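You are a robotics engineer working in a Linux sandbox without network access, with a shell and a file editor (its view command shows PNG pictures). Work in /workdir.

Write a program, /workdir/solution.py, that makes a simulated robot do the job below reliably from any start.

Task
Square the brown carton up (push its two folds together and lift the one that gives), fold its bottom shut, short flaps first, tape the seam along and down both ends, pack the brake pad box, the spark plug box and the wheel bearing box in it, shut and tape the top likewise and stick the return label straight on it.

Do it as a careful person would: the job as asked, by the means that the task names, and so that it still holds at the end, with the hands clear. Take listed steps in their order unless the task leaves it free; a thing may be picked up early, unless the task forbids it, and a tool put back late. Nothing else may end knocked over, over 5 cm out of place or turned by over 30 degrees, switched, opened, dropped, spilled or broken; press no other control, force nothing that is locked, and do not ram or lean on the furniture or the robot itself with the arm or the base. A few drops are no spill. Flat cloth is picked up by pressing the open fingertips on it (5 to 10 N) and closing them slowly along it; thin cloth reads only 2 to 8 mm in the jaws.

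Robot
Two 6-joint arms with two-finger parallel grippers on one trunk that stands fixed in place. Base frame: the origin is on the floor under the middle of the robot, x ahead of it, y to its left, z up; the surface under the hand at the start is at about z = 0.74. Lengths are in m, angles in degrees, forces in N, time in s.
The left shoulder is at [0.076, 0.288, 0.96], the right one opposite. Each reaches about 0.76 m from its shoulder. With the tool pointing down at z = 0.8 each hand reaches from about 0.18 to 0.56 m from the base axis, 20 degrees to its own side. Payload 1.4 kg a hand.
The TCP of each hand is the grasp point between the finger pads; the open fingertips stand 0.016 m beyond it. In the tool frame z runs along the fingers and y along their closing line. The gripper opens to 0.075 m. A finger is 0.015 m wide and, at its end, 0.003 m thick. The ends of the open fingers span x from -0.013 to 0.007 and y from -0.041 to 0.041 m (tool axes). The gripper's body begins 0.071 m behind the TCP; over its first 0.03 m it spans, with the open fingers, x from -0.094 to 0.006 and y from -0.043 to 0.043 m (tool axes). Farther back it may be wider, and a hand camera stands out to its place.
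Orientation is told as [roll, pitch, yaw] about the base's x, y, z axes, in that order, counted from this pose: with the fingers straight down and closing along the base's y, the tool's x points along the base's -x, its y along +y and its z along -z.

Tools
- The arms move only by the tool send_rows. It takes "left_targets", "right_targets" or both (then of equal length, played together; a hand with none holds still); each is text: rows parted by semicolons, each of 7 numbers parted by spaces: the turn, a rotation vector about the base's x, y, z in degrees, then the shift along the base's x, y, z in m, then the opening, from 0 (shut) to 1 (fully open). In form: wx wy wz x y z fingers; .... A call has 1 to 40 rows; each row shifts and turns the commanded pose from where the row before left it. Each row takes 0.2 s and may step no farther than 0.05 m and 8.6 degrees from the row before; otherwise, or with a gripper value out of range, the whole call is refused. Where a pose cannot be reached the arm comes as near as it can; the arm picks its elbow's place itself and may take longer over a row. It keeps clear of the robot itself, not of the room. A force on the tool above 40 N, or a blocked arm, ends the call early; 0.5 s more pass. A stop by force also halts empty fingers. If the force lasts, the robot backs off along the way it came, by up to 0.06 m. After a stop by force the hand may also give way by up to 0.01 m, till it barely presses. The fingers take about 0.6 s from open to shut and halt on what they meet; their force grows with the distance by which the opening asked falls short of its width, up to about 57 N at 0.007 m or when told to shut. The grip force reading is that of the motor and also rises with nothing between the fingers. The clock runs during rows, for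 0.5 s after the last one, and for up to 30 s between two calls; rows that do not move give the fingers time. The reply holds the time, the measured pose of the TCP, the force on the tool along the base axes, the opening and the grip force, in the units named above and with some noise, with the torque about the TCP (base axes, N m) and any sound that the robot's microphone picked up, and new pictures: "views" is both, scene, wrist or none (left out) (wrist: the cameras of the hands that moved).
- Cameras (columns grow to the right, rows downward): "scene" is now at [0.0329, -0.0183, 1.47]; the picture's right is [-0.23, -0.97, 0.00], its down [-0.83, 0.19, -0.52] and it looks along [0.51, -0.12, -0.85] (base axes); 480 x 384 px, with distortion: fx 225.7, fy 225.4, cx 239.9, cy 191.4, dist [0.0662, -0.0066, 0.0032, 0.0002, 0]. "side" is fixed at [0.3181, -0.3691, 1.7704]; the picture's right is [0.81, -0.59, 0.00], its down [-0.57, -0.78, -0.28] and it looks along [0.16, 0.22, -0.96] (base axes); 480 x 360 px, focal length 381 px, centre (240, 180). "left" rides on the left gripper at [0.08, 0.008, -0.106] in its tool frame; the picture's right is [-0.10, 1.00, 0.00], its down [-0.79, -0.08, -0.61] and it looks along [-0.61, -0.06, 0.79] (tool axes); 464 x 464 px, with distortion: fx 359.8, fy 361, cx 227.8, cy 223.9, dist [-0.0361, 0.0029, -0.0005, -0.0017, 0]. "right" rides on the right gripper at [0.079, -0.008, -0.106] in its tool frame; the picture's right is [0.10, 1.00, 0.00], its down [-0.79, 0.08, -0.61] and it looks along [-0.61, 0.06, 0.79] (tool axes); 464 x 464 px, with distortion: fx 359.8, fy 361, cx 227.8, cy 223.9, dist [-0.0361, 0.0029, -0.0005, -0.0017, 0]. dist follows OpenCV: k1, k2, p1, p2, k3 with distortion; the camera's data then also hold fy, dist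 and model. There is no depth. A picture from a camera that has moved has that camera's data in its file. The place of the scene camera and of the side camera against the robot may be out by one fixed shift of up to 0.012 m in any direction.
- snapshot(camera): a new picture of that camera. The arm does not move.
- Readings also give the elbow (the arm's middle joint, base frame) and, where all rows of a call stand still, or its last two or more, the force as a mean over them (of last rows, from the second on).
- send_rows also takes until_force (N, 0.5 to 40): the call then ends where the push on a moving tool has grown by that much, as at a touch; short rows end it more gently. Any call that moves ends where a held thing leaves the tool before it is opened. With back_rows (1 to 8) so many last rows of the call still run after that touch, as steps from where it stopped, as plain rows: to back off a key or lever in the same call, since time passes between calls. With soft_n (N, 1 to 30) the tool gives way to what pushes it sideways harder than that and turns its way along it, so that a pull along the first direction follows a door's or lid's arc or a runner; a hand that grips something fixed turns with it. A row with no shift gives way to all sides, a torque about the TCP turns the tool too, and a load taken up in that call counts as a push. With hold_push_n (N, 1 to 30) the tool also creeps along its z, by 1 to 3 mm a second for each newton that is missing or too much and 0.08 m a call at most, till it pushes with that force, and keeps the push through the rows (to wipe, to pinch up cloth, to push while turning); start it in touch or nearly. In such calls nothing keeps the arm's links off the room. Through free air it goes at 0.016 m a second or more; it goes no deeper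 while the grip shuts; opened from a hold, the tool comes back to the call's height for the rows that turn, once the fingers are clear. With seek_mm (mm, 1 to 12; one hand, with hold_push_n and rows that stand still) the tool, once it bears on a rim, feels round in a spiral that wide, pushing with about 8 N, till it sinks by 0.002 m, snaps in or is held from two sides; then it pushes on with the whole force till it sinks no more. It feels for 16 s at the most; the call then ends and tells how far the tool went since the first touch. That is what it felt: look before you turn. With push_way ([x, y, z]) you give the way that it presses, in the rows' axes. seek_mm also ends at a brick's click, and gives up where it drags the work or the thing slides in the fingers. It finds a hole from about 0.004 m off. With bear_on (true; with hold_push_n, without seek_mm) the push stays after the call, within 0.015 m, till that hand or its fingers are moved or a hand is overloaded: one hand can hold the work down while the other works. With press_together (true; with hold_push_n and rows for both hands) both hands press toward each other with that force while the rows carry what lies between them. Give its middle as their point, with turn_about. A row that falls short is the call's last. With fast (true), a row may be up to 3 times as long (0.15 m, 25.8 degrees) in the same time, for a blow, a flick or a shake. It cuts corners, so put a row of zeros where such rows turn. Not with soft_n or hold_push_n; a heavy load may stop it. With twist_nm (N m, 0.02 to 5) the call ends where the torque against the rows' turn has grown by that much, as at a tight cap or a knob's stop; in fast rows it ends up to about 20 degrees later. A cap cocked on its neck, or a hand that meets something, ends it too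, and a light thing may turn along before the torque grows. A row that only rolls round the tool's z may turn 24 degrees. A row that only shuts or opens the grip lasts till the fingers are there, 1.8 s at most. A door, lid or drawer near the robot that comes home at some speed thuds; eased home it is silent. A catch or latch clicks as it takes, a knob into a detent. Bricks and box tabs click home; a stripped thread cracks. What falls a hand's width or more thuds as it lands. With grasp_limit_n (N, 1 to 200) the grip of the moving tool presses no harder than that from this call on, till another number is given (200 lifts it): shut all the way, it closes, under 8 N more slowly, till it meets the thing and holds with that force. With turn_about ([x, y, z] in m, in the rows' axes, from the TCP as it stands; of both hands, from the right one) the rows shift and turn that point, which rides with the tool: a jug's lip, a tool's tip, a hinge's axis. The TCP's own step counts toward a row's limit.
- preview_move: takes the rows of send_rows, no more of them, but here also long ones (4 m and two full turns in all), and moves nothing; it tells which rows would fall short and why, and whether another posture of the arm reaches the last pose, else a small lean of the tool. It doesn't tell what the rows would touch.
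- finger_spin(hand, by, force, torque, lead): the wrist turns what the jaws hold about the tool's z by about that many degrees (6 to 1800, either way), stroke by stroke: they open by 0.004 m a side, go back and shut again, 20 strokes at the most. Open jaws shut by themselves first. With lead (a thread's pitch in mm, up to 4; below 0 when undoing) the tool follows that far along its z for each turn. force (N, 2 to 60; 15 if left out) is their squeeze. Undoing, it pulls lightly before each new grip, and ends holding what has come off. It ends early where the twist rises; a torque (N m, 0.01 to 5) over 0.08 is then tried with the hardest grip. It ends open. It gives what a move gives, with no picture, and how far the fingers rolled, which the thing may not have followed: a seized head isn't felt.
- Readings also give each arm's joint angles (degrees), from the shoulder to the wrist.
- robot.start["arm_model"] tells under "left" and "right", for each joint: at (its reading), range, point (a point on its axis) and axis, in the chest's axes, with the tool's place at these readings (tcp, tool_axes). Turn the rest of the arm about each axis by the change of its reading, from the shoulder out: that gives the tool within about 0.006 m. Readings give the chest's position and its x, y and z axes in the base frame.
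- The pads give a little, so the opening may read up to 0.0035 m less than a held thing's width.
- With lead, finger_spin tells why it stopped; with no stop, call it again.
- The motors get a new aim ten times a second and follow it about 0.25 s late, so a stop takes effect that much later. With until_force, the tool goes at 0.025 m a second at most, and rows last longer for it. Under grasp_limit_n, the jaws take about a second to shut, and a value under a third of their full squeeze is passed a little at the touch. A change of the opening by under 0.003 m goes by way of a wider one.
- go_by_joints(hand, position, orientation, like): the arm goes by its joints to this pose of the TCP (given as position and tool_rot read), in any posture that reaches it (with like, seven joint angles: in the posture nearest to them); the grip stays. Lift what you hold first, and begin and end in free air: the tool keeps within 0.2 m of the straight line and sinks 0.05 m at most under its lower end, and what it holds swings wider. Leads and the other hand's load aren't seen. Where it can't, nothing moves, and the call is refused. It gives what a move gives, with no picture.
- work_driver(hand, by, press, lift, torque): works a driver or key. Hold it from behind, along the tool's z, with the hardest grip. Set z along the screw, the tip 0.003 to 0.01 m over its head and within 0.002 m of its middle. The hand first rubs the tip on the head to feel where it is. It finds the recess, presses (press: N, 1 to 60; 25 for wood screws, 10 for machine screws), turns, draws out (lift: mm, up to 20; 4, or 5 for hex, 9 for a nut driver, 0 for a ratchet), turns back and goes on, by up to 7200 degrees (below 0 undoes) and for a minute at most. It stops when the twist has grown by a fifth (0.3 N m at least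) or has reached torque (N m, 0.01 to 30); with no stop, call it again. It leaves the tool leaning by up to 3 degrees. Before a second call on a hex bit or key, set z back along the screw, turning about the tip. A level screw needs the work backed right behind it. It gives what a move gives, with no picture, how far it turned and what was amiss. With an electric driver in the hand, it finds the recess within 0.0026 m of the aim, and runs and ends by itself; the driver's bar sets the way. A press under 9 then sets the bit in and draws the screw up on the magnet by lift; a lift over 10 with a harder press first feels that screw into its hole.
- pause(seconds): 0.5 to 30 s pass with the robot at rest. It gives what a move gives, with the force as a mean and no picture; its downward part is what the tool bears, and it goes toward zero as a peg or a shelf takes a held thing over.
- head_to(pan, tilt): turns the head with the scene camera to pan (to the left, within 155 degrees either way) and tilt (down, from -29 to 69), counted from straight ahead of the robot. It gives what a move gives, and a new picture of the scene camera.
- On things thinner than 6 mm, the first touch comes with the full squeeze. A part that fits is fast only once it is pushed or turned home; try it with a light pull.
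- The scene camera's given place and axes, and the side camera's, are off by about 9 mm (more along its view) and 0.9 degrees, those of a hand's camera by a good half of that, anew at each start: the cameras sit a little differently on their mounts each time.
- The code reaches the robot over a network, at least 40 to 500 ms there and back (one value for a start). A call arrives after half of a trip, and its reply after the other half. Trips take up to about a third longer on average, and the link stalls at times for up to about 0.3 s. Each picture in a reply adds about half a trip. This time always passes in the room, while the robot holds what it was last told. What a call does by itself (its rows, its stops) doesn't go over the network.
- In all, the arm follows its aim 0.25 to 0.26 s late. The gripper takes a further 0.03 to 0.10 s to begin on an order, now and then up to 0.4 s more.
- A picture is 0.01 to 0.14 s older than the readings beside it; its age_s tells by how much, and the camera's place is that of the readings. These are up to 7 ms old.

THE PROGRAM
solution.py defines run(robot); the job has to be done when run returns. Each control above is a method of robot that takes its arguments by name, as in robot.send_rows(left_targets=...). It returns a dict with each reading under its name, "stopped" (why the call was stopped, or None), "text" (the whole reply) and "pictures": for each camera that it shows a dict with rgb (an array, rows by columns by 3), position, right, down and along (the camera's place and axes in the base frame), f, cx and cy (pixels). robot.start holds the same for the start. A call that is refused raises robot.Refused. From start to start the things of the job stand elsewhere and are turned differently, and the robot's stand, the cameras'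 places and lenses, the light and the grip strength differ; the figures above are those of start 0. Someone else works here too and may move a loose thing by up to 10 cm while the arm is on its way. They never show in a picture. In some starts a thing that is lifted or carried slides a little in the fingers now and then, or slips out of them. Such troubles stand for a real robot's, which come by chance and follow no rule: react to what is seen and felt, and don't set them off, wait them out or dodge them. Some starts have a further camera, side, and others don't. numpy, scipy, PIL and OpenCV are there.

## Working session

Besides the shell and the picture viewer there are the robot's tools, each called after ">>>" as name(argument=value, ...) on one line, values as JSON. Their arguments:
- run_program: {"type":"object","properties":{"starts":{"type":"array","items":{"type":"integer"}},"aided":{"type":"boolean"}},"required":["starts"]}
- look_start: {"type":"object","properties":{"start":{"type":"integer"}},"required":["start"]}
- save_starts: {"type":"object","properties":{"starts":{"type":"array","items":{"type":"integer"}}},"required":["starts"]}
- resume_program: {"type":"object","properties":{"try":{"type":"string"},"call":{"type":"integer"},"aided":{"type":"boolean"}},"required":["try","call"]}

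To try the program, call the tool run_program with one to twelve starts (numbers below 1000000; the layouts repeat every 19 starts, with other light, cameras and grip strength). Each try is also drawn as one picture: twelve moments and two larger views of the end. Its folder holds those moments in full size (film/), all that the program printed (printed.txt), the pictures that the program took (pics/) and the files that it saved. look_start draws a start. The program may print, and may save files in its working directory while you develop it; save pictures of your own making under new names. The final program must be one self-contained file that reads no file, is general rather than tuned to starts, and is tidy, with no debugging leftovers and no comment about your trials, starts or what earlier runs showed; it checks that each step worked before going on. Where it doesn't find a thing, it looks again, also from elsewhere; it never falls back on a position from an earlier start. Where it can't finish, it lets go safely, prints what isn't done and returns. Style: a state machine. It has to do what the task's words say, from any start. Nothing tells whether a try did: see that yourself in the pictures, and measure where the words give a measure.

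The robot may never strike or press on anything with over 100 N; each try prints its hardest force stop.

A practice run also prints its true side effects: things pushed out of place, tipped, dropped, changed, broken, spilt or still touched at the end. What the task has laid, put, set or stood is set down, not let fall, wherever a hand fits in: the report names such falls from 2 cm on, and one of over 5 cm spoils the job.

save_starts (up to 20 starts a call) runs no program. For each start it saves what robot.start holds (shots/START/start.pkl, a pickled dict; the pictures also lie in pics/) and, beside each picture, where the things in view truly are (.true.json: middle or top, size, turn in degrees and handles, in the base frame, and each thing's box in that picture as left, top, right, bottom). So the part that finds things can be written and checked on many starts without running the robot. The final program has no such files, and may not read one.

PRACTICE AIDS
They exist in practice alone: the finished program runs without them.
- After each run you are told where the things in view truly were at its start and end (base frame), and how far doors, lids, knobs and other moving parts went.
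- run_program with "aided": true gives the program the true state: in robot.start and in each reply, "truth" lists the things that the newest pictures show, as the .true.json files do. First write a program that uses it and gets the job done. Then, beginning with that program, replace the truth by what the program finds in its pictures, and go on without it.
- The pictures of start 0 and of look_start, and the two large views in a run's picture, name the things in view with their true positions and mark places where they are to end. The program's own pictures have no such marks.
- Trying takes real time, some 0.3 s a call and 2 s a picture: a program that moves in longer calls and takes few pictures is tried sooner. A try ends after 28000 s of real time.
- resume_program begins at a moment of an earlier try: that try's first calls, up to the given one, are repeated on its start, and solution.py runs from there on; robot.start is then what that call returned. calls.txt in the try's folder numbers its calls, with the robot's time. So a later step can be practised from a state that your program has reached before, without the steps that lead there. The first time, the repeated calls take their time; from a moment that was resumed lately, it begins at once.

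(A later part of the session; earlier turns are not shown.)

```bash
cd /workdir; wc -l src/*.py dev/*.py; cat src/a_geo.py
```

```text
   202 src/a_geo.py
   236 src/b_body.py
   130 src/c_model.py
   579 src/e_job.py
    28 dev/aik.py
     4 dev/base.py
    18 dev/cam.py
    18 dev/cart.py
    38 dev/dry.py
    44 dev/dry2.py
    24 dev/gun.py
    38 dev/hook.py
    28 dev/jhook.py
    73 dev/kin.py
    22 dev/lay.py
     6 dev/lg.py
    90 dev/lib.py
    19 dev/mont.py
    11 dev/off.py
    68 dev/ops.py
   113 dev/ops2.py
    66 dev/ops3.py
    29 dev/ops4.py
     3 dev/st.py
    59 dev/truth.py
    32 dev/x0.py
    17 dev/x1.py
    12 dev/x10.py
    14 dev/x2.py
    21 dev/x3.py
    16 dev/x4.py
     9 dev/x5.py
    15 dev/x6.py
    16 dev/x7.py
    18 dev/x8.py
    15 dev/x9.py
     8 dev/xroute.py
    27 dev/xslip.py
    14 dev/xstep.py
     8 dev/y1.py
     5 dev/y2.py
     8 dev/y3.py
    18 dev/y4.py
     7 dev/y5.py
  2226 total
import math
from collections import namedtuple

import cv2
import numpy as np
from scipy.optimize import least_squares
from scipy.spatial.transform import Rotation

X, Y, Z = np.eye(3)
HANDS = ('left', 'right')
SIDE = {'left': 1, 'right': -1}
OTHER = {'left': 'right', 'right': 'left'}
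DOWN = np.diag([-1.0, 1.0, -1.0])
TIP = 0.016


# ---------------------------------------------------------------- geometry

def vec(*values):
    return np.array(values, float)


def unit(v):
    return v / np.linalg.norm(v, axis=-1, keepdims=True)


def turn(degrees):
    """The rotation matrix of a rotation vector given in degrees."""
    return Rotation.from_rotvec(np.radians(degrees)).as_matrix()


def turn_of(R):
    return np.degrees(Rotation.from_matrix(R).as_rotvec())


def yawed(degrees):
    return turn(degrees * Z)


def heading(v):
    return math.degrees(math.atan2(v[1], v[0]))


def wrap(degrees, period=360.0):
    return (degrees + period / 2) % period - period / 2


def tool(roll, pitch, yaw):
    """The tool's axes (as columns) for an orientation as the robot tells it."""
    return Rotation.from_euler('xyz', [roll, pitch, yaw], degrees=True).as_matrix() @ DOWN


def behind(tip, R):
    """The TCP that puts the fingertips at tip."""
    return tip - TIP * R[..., 2]


def compose(a, b):
    return a[0] + a[1] @ b[0], a[1] @ b[1]


def invert(a):
    return -a[1].T @ a[0], a[1].T


Block = namedtuple('Block', 'centre axes half')


def distance_to(points, block):
    """Signed distance of points from a block."""
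    d = np.abs((points - block.centre) @ block.axes) - block.half
    return np.linalg.norm(np.maximum(d, 0), axis=-1) + np.minimum(d.max(-1), 0)


def outline(block):
    """Eighty points round a block's middle plane."""
    k = np.linspace(-1, 1, 20)
    rim = np.vstack([np.c_[k, 0 * k + s, 0 * k] for s in (1, -1)] + [np.c_[0 * k + s, k, 0 * k] for s in (1, -1)])
    return block.centre + (rim * block.half) @ block.axes.T


def block_spheres(half):
    return np.array([(*((half - 0.012) * (i, j, k)), 0.015) for i in (-1, 0, 1) for j in (-1, 1) for k in (-1, 1)])


# ---------------------------------------------------------------- the arms

def hand_spheres(opening):
    """Spheres (x, y, z, radius) that cover the gripper, in tool axes. The fingertips come first."""
    gap = 0.0375 * opening
    finger = [(-0.007, 0.001, 0.012, 0.004), (0.002, 0.001, 0.012, 0.004), (-0.017, 0.003, -0.002, 0.005),
              (0.001, 0.003, -0.002, 0.005), (-0.032, 0.005, -0.018, 0.007), (-0.016, 0.005, -0.018, 0.007),
              (0.0, 0.006, -0.018, 0.007), (-0.048, 0.008, -0.035, 0.009), (-0.025, 0.009, -0.035, 0.01),
              (-0.003, 0.011, -0.035, 0.011), (-0.072, 0.016, -0.058, 0.014), (-0.04, 0.018, -0.057, 0.016),
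              (-0.007, 0.02, -0.057, 0.016)]
    spheres = [(x, s * (gap + y), z, r) for x, y, z, r in finger for s in (1, -1)]
    spheres += [(x, y, -0.083, 0.016) for x in (-0.08, -0.044, -0.008) for y in (-0.029, 0, 0.029)]
    spheres += [(-0.044, 0, z, 0.034) for z in (-0.11, -0.14, -0.17)]
    spheres += [(x, 0, -0.117, 0.009) for x in (0.005, 0.02, 0.035, 0.05, 0.065)] + [(0.087, 0, -0.113, 0.021)]
    return np.array(spheres)


class Arm:
    """Closed-form kinematics of one arm, derived from the model that the robot gives.

    Angles (radians): heading, lean of the upper arm, elbow, wrist pitch, wrist swing and wrist roll.
    """
    JOINTS = [0, 1, 3, 4, 5, 6]
    STIFFNESS = vec(80, 80, 80, 12, 12, 12)
    MOST_LEAD = 0.047

    def __init__(self, model, chest):
        at, span, point, axis = (np.array(model[k], float)[self.JOINTS] for k in ('at', 'range', 'point', 'axis'))
        point, tcp, R = point + chest, np.array(model['tcp']) + chest, np.array(model['tool_axes']).T
        reach = np.linalg.lstsq(np.column_stack([R[:, 2], -axis[4]]), point[4] - point[5], rcond=None)[0][0]
        wrist = point[5] + reach * R[:, 2]
        self.base = vec(point[0][0], point[0][1], point[1][2])
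        self.offset = np.linalg.norm(point[1] - self.base)
        self.links = np.linalg.norm([point[2] - point[1], point[3] - point[2], wrist - point[3]], axis=1)
        self.wrist = R.T @ (wrist - tcp)
        q = self.angles(tcp, R)[0]
        sense = np.sign((self.chain(q)[3] * axis).sum(1))
        self.limits = np.sort(q[:, None] + sense[:, None] * np.radians(span - at[:, None]), axis=1)

    def angles(self, p, R):
        """The joint angles for TCP poses, and the length that the arm has to spare there."""
        w = p + R @ self.wrist - self.base
        yaw = np.arctan2(w[..., 1], w[..., 0])
        out = np.stack([np.cos(yaw), np.sin(yaw), 0 * yaw], -1)
        z = R[..., 2]
        swing = np.arcsin(np.clip((z * np.cross(Z, out)).sum(-1), -1, 1))
        pitch = np.arctan2((z * out).sum(-1), -z[..., 2])
        hinge = -out * np.cos(pitch)[..., None] - Z * np.sin(pitch)[..., None]
        roll = np.arctan2((hinge * R[..., 1]).sum(-1), (hinge * R[..., 0]).sum(-1))
        a, b, c = self.links
        r = np.hypot(w[..., 0], w[..., 1]) - self.offset - c * np.sin(pitch)
        h = w[..., 2] + c * np.cos(pitch)
        far = np.hypot(r, h)
        lean = np.arctan2(r, h) - np.arccos(np.clip((a * a + far * far - b * b) / (2 * a * far), -1, 1))
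        elbow = np.pi - np.arccos(np.clip((a * a + b * b - far * far) / (2 * a * b), -1, 1))
        return np.stack([yaw, lean, elbow, np.pi - pitch - lean - elbow, swing, roll], -1), a + b - far

    def room(self, p, R):
        """Degrees left to the nearest joint limit; below zero, the pose is out of reach."""
        q, spare = self.angles(p, R)
        to_limit = np.degrees(np.minimum(q - self.limits[:, 0], self.limits[:, 1] - q)).min(-1)
        return np.minimum(np.minimum(to_limit, spare * 1500), 80 - np.degrees(np.abs(q[..., 4])))

    def eased(self, p, R):
        """The nearest pose that keeps off the limits of the wrist and of the reach; it keeps the place if it can."""
        for _ in range(8):
            q, spare = self.angles(p, R)
            within = np.clip(q, self.limits[:, 0] + 0.04, self.limits[:, 1] - 0.04)
            if spare < 0.004:
                points = self.chain(q)[2]
                p = p + (0.0045 - spare) * unit(points[1] - points[3])
            elif np.abs(q - within).max() > 0.002:
                R = self.chain(within)[1]
            else:
                break
        return self.chain(within)[:2] if spare >= 0.004 else (p, R)

    def chain(self, q):
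        """TCP, tool axes, and a point and the axis of each joint."""
        yaw, lean, elbow, bend, swing, roll = (q[..., i, None] for i in range(6))
        out = np.cos(yaw) * X + np.sin(yaw) * Y
        across = np.cross(Z, out)
        pitch = np.pi - bend - lean - elbow
        shoulder = self.base + self.offset * out
        middle = shoulder + self.links[0] * (np.sin(lean) * out + np.cos(lean) * Z)
        end = middle + self.links[1] * (np.sin(lean + elbow) * out + np.cos(lean + elbow) * Z)
        link = np.sin(pitch) * out - np.cos(pitch) * Z
        wrist = end + self.links[2] * link
        z = np.cos(swing) * link + np.sin(swing) * across
        hinge = -np.cos(pitch) * out - np.sin(pitch) * Z
        x = np.cos(roll) * hinge - np.sin(roll) * np.cross(z, hinge)
        R = np.stack([x, np.cross(z, x), z], -1)
        points = np.stack([self.base + 0 * out, shoulder, middle, end, wrist, wrist], -2)
        return wrist - R @ self.wrist, R, points, np.stack([Z + 0 * out, across, across, across, -hinge, -z], -2)

    def pushing(self, p, R, loads):
        """The command under which the soft arm rests at (p, R) while it exerts these (point, force) loads.

        The loads are scaled down where the command would lead so far that the arm would count as blocked.
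        """
        q = self.angles(p, R)[0]
        _, _, points, axes = self.chain(q)
        give = sum(np.cross(axes, at - points) @ force for at, force in loads) / self.STIFFNESS
        lead = np.linalg.norm(self.chain(q + give)[0] - p) - 0.0036 * np.linalg.norm(sum(force for _, force in loads))
        return self.chain(q + give * self.MOST_LEAD / max(lead, self.MOST_LEAD))[:2]

    def spheres(self, q, carried):
        """Centres and radii of spheres that cover the arm and what is fixed to its tool."""
        p, R, points, axes = self.chain(q)
        _, shoulder, middle, end, wrist, _ = (points[..., i, :] for i in range(6))
        top = axes[..., 4, :]
        links = [wrist + 0.04 * top, wrist + 0.07 * top, end + 0.05 * top, end]
        links += [middle + k * (end - middle) for k in (0.8, 0.6, 0.4, 0.2, 0.0)]
        links += [shoulder + k * (middle - shoulder) for k in (0.75, 0.5, 0.25, 0.0)]
        on_tool = p[..., None, :] + carried[:, :3] @ np.swapaxes(R, -1, -2)
        radii = np.r_[carried[:, 3], 0.036, 0.036, 0.032, 0.045, [0.043] * 4, 0.06, [0.045] * 3, 0.06]
        return np.concatenate([on_tool, np.stack(links, -2)], -2), radii
```

```bash
cd /workdir; cat src/b_body.py src/c_model.py
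```

```text
class Trouble(Exception):
    """A step did not work."""


class NoWay(Trouble):
    """No collision-free way was found."""


TABLE = 0.74
FIXTURES = [Block(vec(0.5, 0, TABLE - 0.2), np.eye(3), vec(1, 2, 0.2)),
            Block(vec(-0.04, 0, 0.7), np.eye(3), vec(0.2, 0.42, 0.2)),
            Block(vec(-0.04, 0, 1.2), np.eye(3), vec(0.06, 0.05, 0.3))]


class Body:
    """The robot's calls, the commanded poses that persist between them, and moves that keep clear of things."""

    def __init__(self, robot):
        self.robot = robot
        self.reading = robot.start
        self.arms = {h: Arm(robot.start['arm_model'][h], np.array(robot.start['chest position'])) for h in HANDS}
        self.aim = {h: self.pose(h) for h in HANDS}
        self.opening = {h: 1.0 for h in HANDS}
        self.load = {h: np.zeros((0, 4)) for h in HANDS}
        self.random = np.random.default_rng(0)

    def call(self, name, **arguments):
        try:
            reply = getattr(self.robot, name)(**arguments)
        except self.robot.Refused as refusal:
            raise Trouble('a call was refused: %s' % refusal)
        self.reading = {**self.reading, **reply}
        return reply

    def pose(self, h):
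        return np.array(self.reading[h + '_position']), tool(*self.reading[h + '_tool_rot'])

    def force(self, h):
        return np.array(self.reading[h + '_ft_force'])

    def width(self, h):
        return self.reading[h + '_opening']

    def follow(self, paths, step=0.04, swing=8.0, rest=0, **options):
        """Send the hands through lists of poses, side by side. A third entry in a pose sets the opening."""
        paths = {h: [path] if isinstance(path, tuple) else list(path) for h, path in paths.items()}
        rows, aims = {h: [] for h in paths}, {h: [] for h in paths}
        now, opening = dict(self.aim), dict(self.opening)
        for i in range(max(map(len, paths.values()))):
            goals = {h: path[min(i, len(path) - 1)] for h, path in paths.items()}
            goals = {h: self.arms[h].eased(*goal[:2]) + goal[2:] for h, goal in goals.items()}
            moves = {h: (turn_of(goals[h][1] @ now[h][1].T), goals[h][0] - now[h][0]) for h in paths}
            count = max(1, *(math.ceil(max(np.linalg.norm(w) / swing, np.linalg.norm(d) / step)) for w, d in moves.values()))
            for h, (w, d) in moves.items():
                opening[h] = goals[h][2] if len(goals[h]) > 2 else opening[h]
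                rows[h] += [np.r_[w / count, d / count, opening[h]]] * count
                aims[h] += [(now[h][0] + d * k / count, turn(w * k / count) @ now[h][1]) for k in range(1, count + 1)]
                now[h] = goals[h][:2]
        for h in paths:
            rows[h] += [np.r_[np.zeros(6), opening[h]]] * rest
            aims[h] += aims[h][-1:] * rest
        total = len(next(iter(rows.values())))
        for first in range(0, total, 40):
            last = min(first + 40, total)
            text = {h + '_targets': ';'.join(' '.join('%.6f' % v for v in row) for row in rows[h][first:last]) for h in paths}
            reply = self.call('send_rows', views='none', **text, **options)
            cut_short = reply['stopped'] or any('out of reach' in key for key in reply)
            for h in paths:
                self.aim[h] = self.pose(h) if cut_short else aims[h][last - 1]
                self.opening[h] = rows[h][last - 1][6]
            if cut_short:
                raise Trouble('a move was cut short: %s' % (reply['stopped'] or 'out of reach'))

    def track(self, ways, limit=15.0, gain=0.8, loads=None, **options):
        """Follow poses one by one, adding to each command what the soft arms lagged behind the one before."""
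        lag = {h: np.zeros(6) for h in ways[0]} if loads is None else loads
        for way in ways:
            goal = {h: self.arms[h].angles(*way[h][:2])[0] for h in way}
            self.follow({h: (*self.arms[h].chain(goal[h] + lag[h])[:2], *way[h][2:]) for h in way}, **options)
            for h in way:
                lag[h] = lag[h] + gain * (goal[h] - self.arms[h].angles(*self.pose(h))[0])
                lag[h] *= min(1.0, limit / max(np.linalg.norm(self.force(h)), 1.0))
        return lag

    def lags(self, poses, distance):
        return any(np.linalg.norm(self.pose(h)[0] - pose[0]) > distance for h, pose in poses.items())

    def grip(self, h, opening, **options):
        self.follow({h: (*self.aim[h], opening)}, **options)

    def shift(self, moves, **options):
        self.follow({h: (self.aim[h][0] + d, self.aim[h][1]) for h, d in moves.items()}, **options)

    def hold(self, h, grasp, spheres):
        """Note that a hand holds a thing: the tool's pose and covering spheres, both in the thing's axes."""
        origin, axes = invert(grasp)
        self.load[h] = np.c_[origin + spheres[:, :3] @ axes.T, spheres[:, 3]]

    def cover(self, h, opening=None):
        return np.vstack([hand_spheres(self.opening[h] if opening is None else opening), self.load[h]])

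    def gaps(self, h, q, blocks, opening=None, other=None):
        """For joint angles q, each sphere's gap to the blocks and to the other arm, and the spheres' centres."""
        centres, radii = self.arms[h].spheres(q, self.cover(h, opening))
        gap = np.min([distance_to(centres, block) for block in blocks + FIXTURES], axis=0)
        gap[..., -2:] = 1.0
        if other is not False:
            arm = self.arms[OTHER[h]]
            spots, sizes = arm.spheres(arm.angles(*(other or self.pose(OTHER[h])))[0], self.cover(OTHER[h]))
            large = sizes > 0.0135
            large[:2] = True
            square = (centres ** 2).sum(-1)[..., None] + (spots[large] ** 2).sum(-1) - 2 * centres @ spots[large].T
            gap = np.minimum(gap, (np.sqrt(np.maximum(square, 0)) - sizes[large]).min(-1) - 0.01)
        return gap - radii, centres

    def route(self, h, start, goal, blocks, margin=0.025):
        """Joint angles along a way from start to goal that keeps off the blocks."""
        arm = self.arms[h]
        ends = np.array([arm.angles(*start)[0], arm.angles(*goal)[0]])
        end_gaps, end_centres = self.gaps(h, ends, blocks)
        low, high = np.minimum(arm.limits[:, 0] + 0.1, ends.min(0)), np.maximum(arm.limits[:, 1] - 0.1, ends.max(0))
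        low[2], low[4], high[4] = min(0.4, ends[:, 2].min()), min(-1.3, ends[:, 4].min()), max(1.3, ends[:, 4].max())

        def ways(vias, count):
            knots = np.concatenate([np.tile(ends[0], (len(vias), 1, 1)), vias, np.tile(ends[1], (len(vias), 1, 1))], 1)
            k = np.arange(1, count + 1)[:, None] / count
            return np.concatenate([knots[:, i, None] * (1 - k) + knots[:, i + 1, None] * k for i in range(3)], 1)

        def rate(vias, count=9):
            q = ways(vias, count)
            gap, centres = self.gaps(h, q, blocks)
            near = [end_gaps[i] + 0.25 * np.linalg.norm(centres - end_centres[i], axis=-1) for i in (0, 1)]
            lack = np.maximum(np.minimum(margin, np.minimum(*near)) - gap, 0).max(-1)
            length = np.linalg.norm(np.diff(q, axis=1, prepend=np.tile(ends[0], (len(q), 1, 1))) * [1, 1, 1, .5, .5, .3], axis=-1)
            return length.sum(1) + 150 * lack.max(1) + 300 * lack.mean(1), lack.max(1)

        straight = ends[0] + vec(1 / 3, 2 / 3)[:, None] * (ends[1] - ends[0])
        best = straight
        if rate(best[None], 16)[1][0] > 0.003:
            lifts = [vec(0, -a, -b, 0, 0, 0) for a in (0.1, 0.3, 0.6) for b in (-0.3, 0, 0.25, 0.5)]
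            pool = np.array([base + lift for base in (straight, ends) for lift in lifts] + [straight])
            for spread in (0.4, 0.3, 0.2, 0.15, 0.1, 0.07, 0.05, 0.03):
                pool = np.clip(pool, low, high)
                elite = pool[np.argsort(rate(pool)[0])[:4]]
                best = elite[0]
                if spread < 0.15 and rate(best[None], 16)[1][0] < 0.003:
                    break
                noise = self.random.normal(0, spread, (36, 2, 6)) * (self.random.random((36, 2, 6)) < 0.5)
                pool = np.concatenate([elite, np.repeat(elite, 9, 0) + noise])
            if rate(best[None], 16)[1][0] > 0.7 * margin:
                raise NoWay('no free way for the %s hand' % h)
        return np.vstack([ends[0], ways(best[None], 30)[0]])

    def travel(self, h, goal, blocks, step=0.045, swing=8.0):
        """Take one hand to a pose through free air."""
        p, R = self.arms[h].chain(self.route(h, self.aim[h], goal[:2], blocks))[:2]
        cost = np.maximum(np.linalg.norm(np.diff(p, axis=0), axis=1) / step,
                          np.linalg.norm(turn_of(R[1:] @ R[:-1].transpose(0, 2, 1)), axis=1) / swing)
        marks, spent = [], 0
        for i, c in enumerate(cost):
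            if spent + c > 1:
                marks.append(i)
                spent = 0
            spent += c
        self.follow({h: [(p[i], R[i]) for i in marks] + [goal]}, step=step * 1.02, swing=swing * 1.02)

    def climb(self, h, pose, blocks, height, opening):
        """Poses that lead up out of a narrow place, each with the most room that is to be had near the one below."""
        arm, way = self.arms[h], [pose]
        while way[-1][0][2] < height:
            change = np.zeros(6)
            for spread in (1, 0.6, 0.3, 0.15):
                trials = np.vstack([change, change + self.random.normal(0, spread, (100, 6)) * (1, 1, 0, 1, 1, 1)])
                p, R = way[-1][0] + 0.03 * Z + 0.008 * trials[:, :3], turn(4 * trials[:, 3:]) @ way[-1][1]
                gap = self.gaps(h, arm.angles(p, R)[0], blocks, opening, False)[0].min(-1)
                merit = np.minimum(gap, 0.025) + 0.003 * np.minimum(arm.room(p, R) - 6, 0) - 0.001 * (trials ** 2).sum(1)
                change = trials[np.argmax(merit)]
            way.append((p[np.argmax(merit)], R[np.argmax(merit)]))
        return way

    def worth(self, h, p, R, scenes, opening=None, others=None, margin=0.015, touching=True):
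        """How good each way (first axis) through poses (second axis) is: 1 for ample room, below 0 for none.

        scenes holds the blocks at each pose. Fingers that are touching need less room toward their tips.
        """
        room = self.arms[h].room(p, R).min(-1)
        worth = np.minimum(room / 10, 1.0) - 5 * (room < 2)
        able = np.nonzero(room >= 2)[0]
        for k, blocks in enumerate(scenes if len(able) else []):
            q = self.arms[h].angles(p[able, k], R[able, k])[0]
            gap = self.gaps(h, q, blocks, opening, others[k] if others else False)[0]
            need = np.full(gap.shape[-1], margin)
            if touching:
                gap[:, :4] = 1.0
                need[4:26] = np.minimum(margin, 0.15 * (TIP - hand_spheres(0)[4:26, 2]))
            worth[able] = np.minimum(worth[able], (gap / need).min(-1))
        return worth

    def bearing(self, h, tip, R, force):
        """The command under which the fingertips rest at tip and exert that force."""
        return self.arms[h].pushing(behind(tip, R), R, [(tip, force)])

    def tip(self, h):
        p, R = self.pose(h)
        return p + TIP * R[:, 2]

    def bring(self, goals, blocks):
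        """Take the hands to their poses one after the other, setting the opening first."""
        for order in (list(goals), list(goals)[::-1]):
            try:
                for h in order:
                    if len(goals[h]) > 2 and abs(goals[h][2] - self.opening[h]) > 0.01:
                        self.opening[h] = goals[h][2]
                    if np.linalg.norm(goals[h][0] - self.aim[h][0]) + np.abs(goals[h][1] - self.aim[h][1]).sum() > 1e-3:
                        self.travel(h, goals[h], blocks)
                return
            except NoWay as trouble:
                failure = trouble
        raise failure


def side_by_side(ways):
    """A list of poses for each hand, from a list of moments that each hold a pose for each hand."""
    return {h: [way[h] for way in ways] for h in ways[0]}


def leaning(toward, tilt, spin=0):
    return leanings([tilt], [toward], [spin])[0]


def leanings(tilts, headings, spins):
    """Tool axes for each tilt from straight down, toward each heading, with each spin about the fingers."""
    grid = np.array(np.meshgrid(headings, tilts, spins, indexing='ij')).reshape(3, -1).T
    return Rotation.from_euler('ZYZ', grid * [1, -1, 1], degrees=True).as_matrix() @ DOWN


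# ---------------------------------------------------------------- the carton

LENGTH, WIDTH, HEIGHT, FLAP, CARD = 0.24, 0.17, 0.101, 0.085, 0.004


class Carton:
    """The squared carton. Its axes run along the seam, across it, and toward the end that is worked on."""

    def __init__(self, centre, axes, flaps=(0, 0, 0, 0), legs=True):
        self.centre, self.axes, self.flaps, self.legs = centre, axes, list(flaps), legs

    def at(self, *local):
        return self.centre + self.axes @ vec(*local)

    def hinge(self, i):
        """Middle of a flap's hinge, the way out from its wall, and half its length; 0 and 1 are the short flaps."""
        sign, long = 1 - 2 * (i % 2), i > 1
        out = sign * self.axes[:, int(long)]
        middle = self.centre + out * (WIDTH if long else LENGTH) / 2 + self.axes[:, 2] * (HEIGHT / 2 - (0 if long else CARD))
        return middle, out, (LENGTH if long else WIDTH - 2 * CARD) / 2

    def flap_axes(self, i, angle):
        """The way from hinge to edge of a flap that is folded by angle, and the normal of its outer face."""
        out, up, a = self.hinge(i)[1], self.axes[:, 2], math.radians(angle)
        return up * math.cos(a) - out * math.sin(a), out * math.cos(a) + up * math.sin(a)

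    def flap_block(self, i, angle):
        middle, _, half = self.hinge(i)
        along, normal = self.flap_axes(i, angle)
        return Block(middle + along * FLAP / 2, np.column_stack([along, normal, np.cross(along, normal)]), vec(FLAP / 2, CARD / 2, half))

    def trunk(self):
        legs = FLAP if self.legs else 0
        return Block(self.at(0, 0, -legs / 2), self.axes, vec(LENGTH + CARD, WIDTH + CARD, HEIGHT + CARD + legs) / 2)

    def walls(self):
        _, _, half = self.trunk()
        depth = self.trunk().centre
        return [Block(depth + s * self.axes[:, k] * (half[k] - CARD / 2), self.axes, np.where(np.arange(3) == k, CARD / 2, half))
                for k in (0, 1) for s in (1, -1)]

    def blocks(self, hollow=False, without=()):
        flaps = [self.flap_block(i, a) for i, a in enumerate(self.flaps) if i not in without]
        return flaps + (self.walls() if hollow else [self.trunk()])

    def hull(self):
        """One block round all of it."""
        rise = FLAP * math.cos(math.radians(min(min(self.flaps), 90)))
        centre, axes, half = self.trunk()
        return Block(centre + axes[:, 2] * rise / 2, axes, half + Z * rise / 2)

    def moved(self, centre, axes):
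        return Carton(centre, axes, self.flaps, self.legs)

    def settled(self, x, y, axes):
        """The carton with these axes, resting on the table at (x, y)."""
        trial = self.moved(vec(x, y, 0), axes)
        centre, _, half = trial.hull()
        return self.moved(vec(x, y, TABLE - centre[2] + np.abs(axes[2]) @ half), axes)

    def way_to(self, goal, count, lift):
        """Poses on the way to goal that stay that far above the table."""
        swing, way = turn_of(goal.axes @ self.axes.T), []
        for k in np.linspace(0, 1, count):
            low = self.settled(*(self.centre + k * (goal.centre - self.centre))[:2], turn(k * swing) @ self.axes)
            way.append(low.moved(low.centre + lift * Z, low.axes))
        return [self] + way + [goal]

    def touching(self, i, angle, R, radius, station=0.0):
        """Where the fingertips are when fingers with axes R lie against the outer face of a flap."""
        along, normal = self.flap_axes(i, angle)
        outline = (FINGER_OUTLINE - TIP * Z) @ R.T
        standoff = np.where(radius + outline @ along <= FLAP, CARD / 2 - outline @ normal, -1).max()
        return self.hinge(i)[0] + station * self.axes[:, int(i < 2)] + radius * along + standoff * normal

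    def end_on(self, i, tilt):
        """Tool axes that lean in over an end wall, with the jaws across the seam."""
        out = self.hinge(i)[1]
        z = -Z * math.cos(math.radians(tilt)) - out * math.sin(math.radians(tilt))
        y = np.cross(out, Z)
        return np.column_stack([np.cross(y, z), y, z])


def finger_outline():
    """Points along the edges of the shut fingers, in tool axes."""
    z, knots = np.linspace(TIP, -0.06, 26), [-TIP, 0.002, 0.018, 0.035, 0.06]
    back = np.interp(-z, knots, [-0.010, -0.021, -0.038, -0.056, -0.086])
    thick = np.interp(-z, knots, [0.003, 0.008, 0.013, 0.021, 0.036])
    return np.vstack([np.column_stack([x + 0 * z, s * k * thick, z]) for x, k in ((back, 0.8), (0.006, 1)) for s in (1, -1)])


FINGER_OUTLINE = finger_outline()
Blank = namedtuple('Blank', 'fold axes angle')
Blank.__doc__ = """The carton before it is square: the middle of its left fold on the table, axes with x from the right
fold to the left one, and the angle by which its narrow walls have risen."""


def blank_block(blank):
    lean, rise = WIDTH * math.cos(math.radians(blank.angle)), WIDTH * math.sin(math.radians(blank.angle)) + 0.008
    left, right = max(0, -lean), -LENGTH - max(0, lean)
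    return Block(blank.fold + blank.axes @ vec((left + right) / 2, 0, rise / 2), blank.axes, vec(left - right, HEIGHT + 2 * FLAP, rise) / 2)


# ---------------------------------------------------------------- the tape gun

ROLLER, GUN_MIDDLE, GUN_WEIGHT = vec(0.105, -0.058, 0), vec(-0.0365, -0.0085, 0), 3.6
GUN_SPHERES = np.array([(0.03 * math.cos(a), 0.03 * math.sin(a), 0, 0.033) for a in np.arange(6) * math.pi / 3]
                       + [(0.105, -0.058, w, 0.013) for w in (-0.015, 0.015)] + [(0.07, -0.035, 0, 0.028)]
                       + [(u, -0.0255, 0, 0.017) for u in (-0.12, -0.145, -0.172)])


def gun_blocks(gun):
    """A gun's pose is its hub, and axes with x from the handle to the head and z along the hub."""
    return [Block(gun[0] + gun[1] @ vec(0.03, -0.005, 0), gun[1], vec(0.087, 0.062, 0.029)),
            Block(gun[0] + gun[1] @ vec(-0.125, -0.0255, 0), gun[1], vec(0.063, 0.011, 0.017))]


def gun_grasp(pitch, backward):
    """The tool's pose in the gun's axes."""
    return vec(-0.09, -0.0255, -0.004), tool(0, -pitch, 0) @ yawed(180 * backward)


def gun_rolling(roller, way, lean):
    """The gun upright on its roller, its handle leaning by that many degrees along the way."""
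    along = -Z * math.cos(math.radians(lean)) - way * math.sin(math.radians(lean))
    hub = np.cross(Z, way)
    axes = np.column_stack([along, np.cross(hub, along), hub])
    return roller - axes @ ROLLER, axes
```

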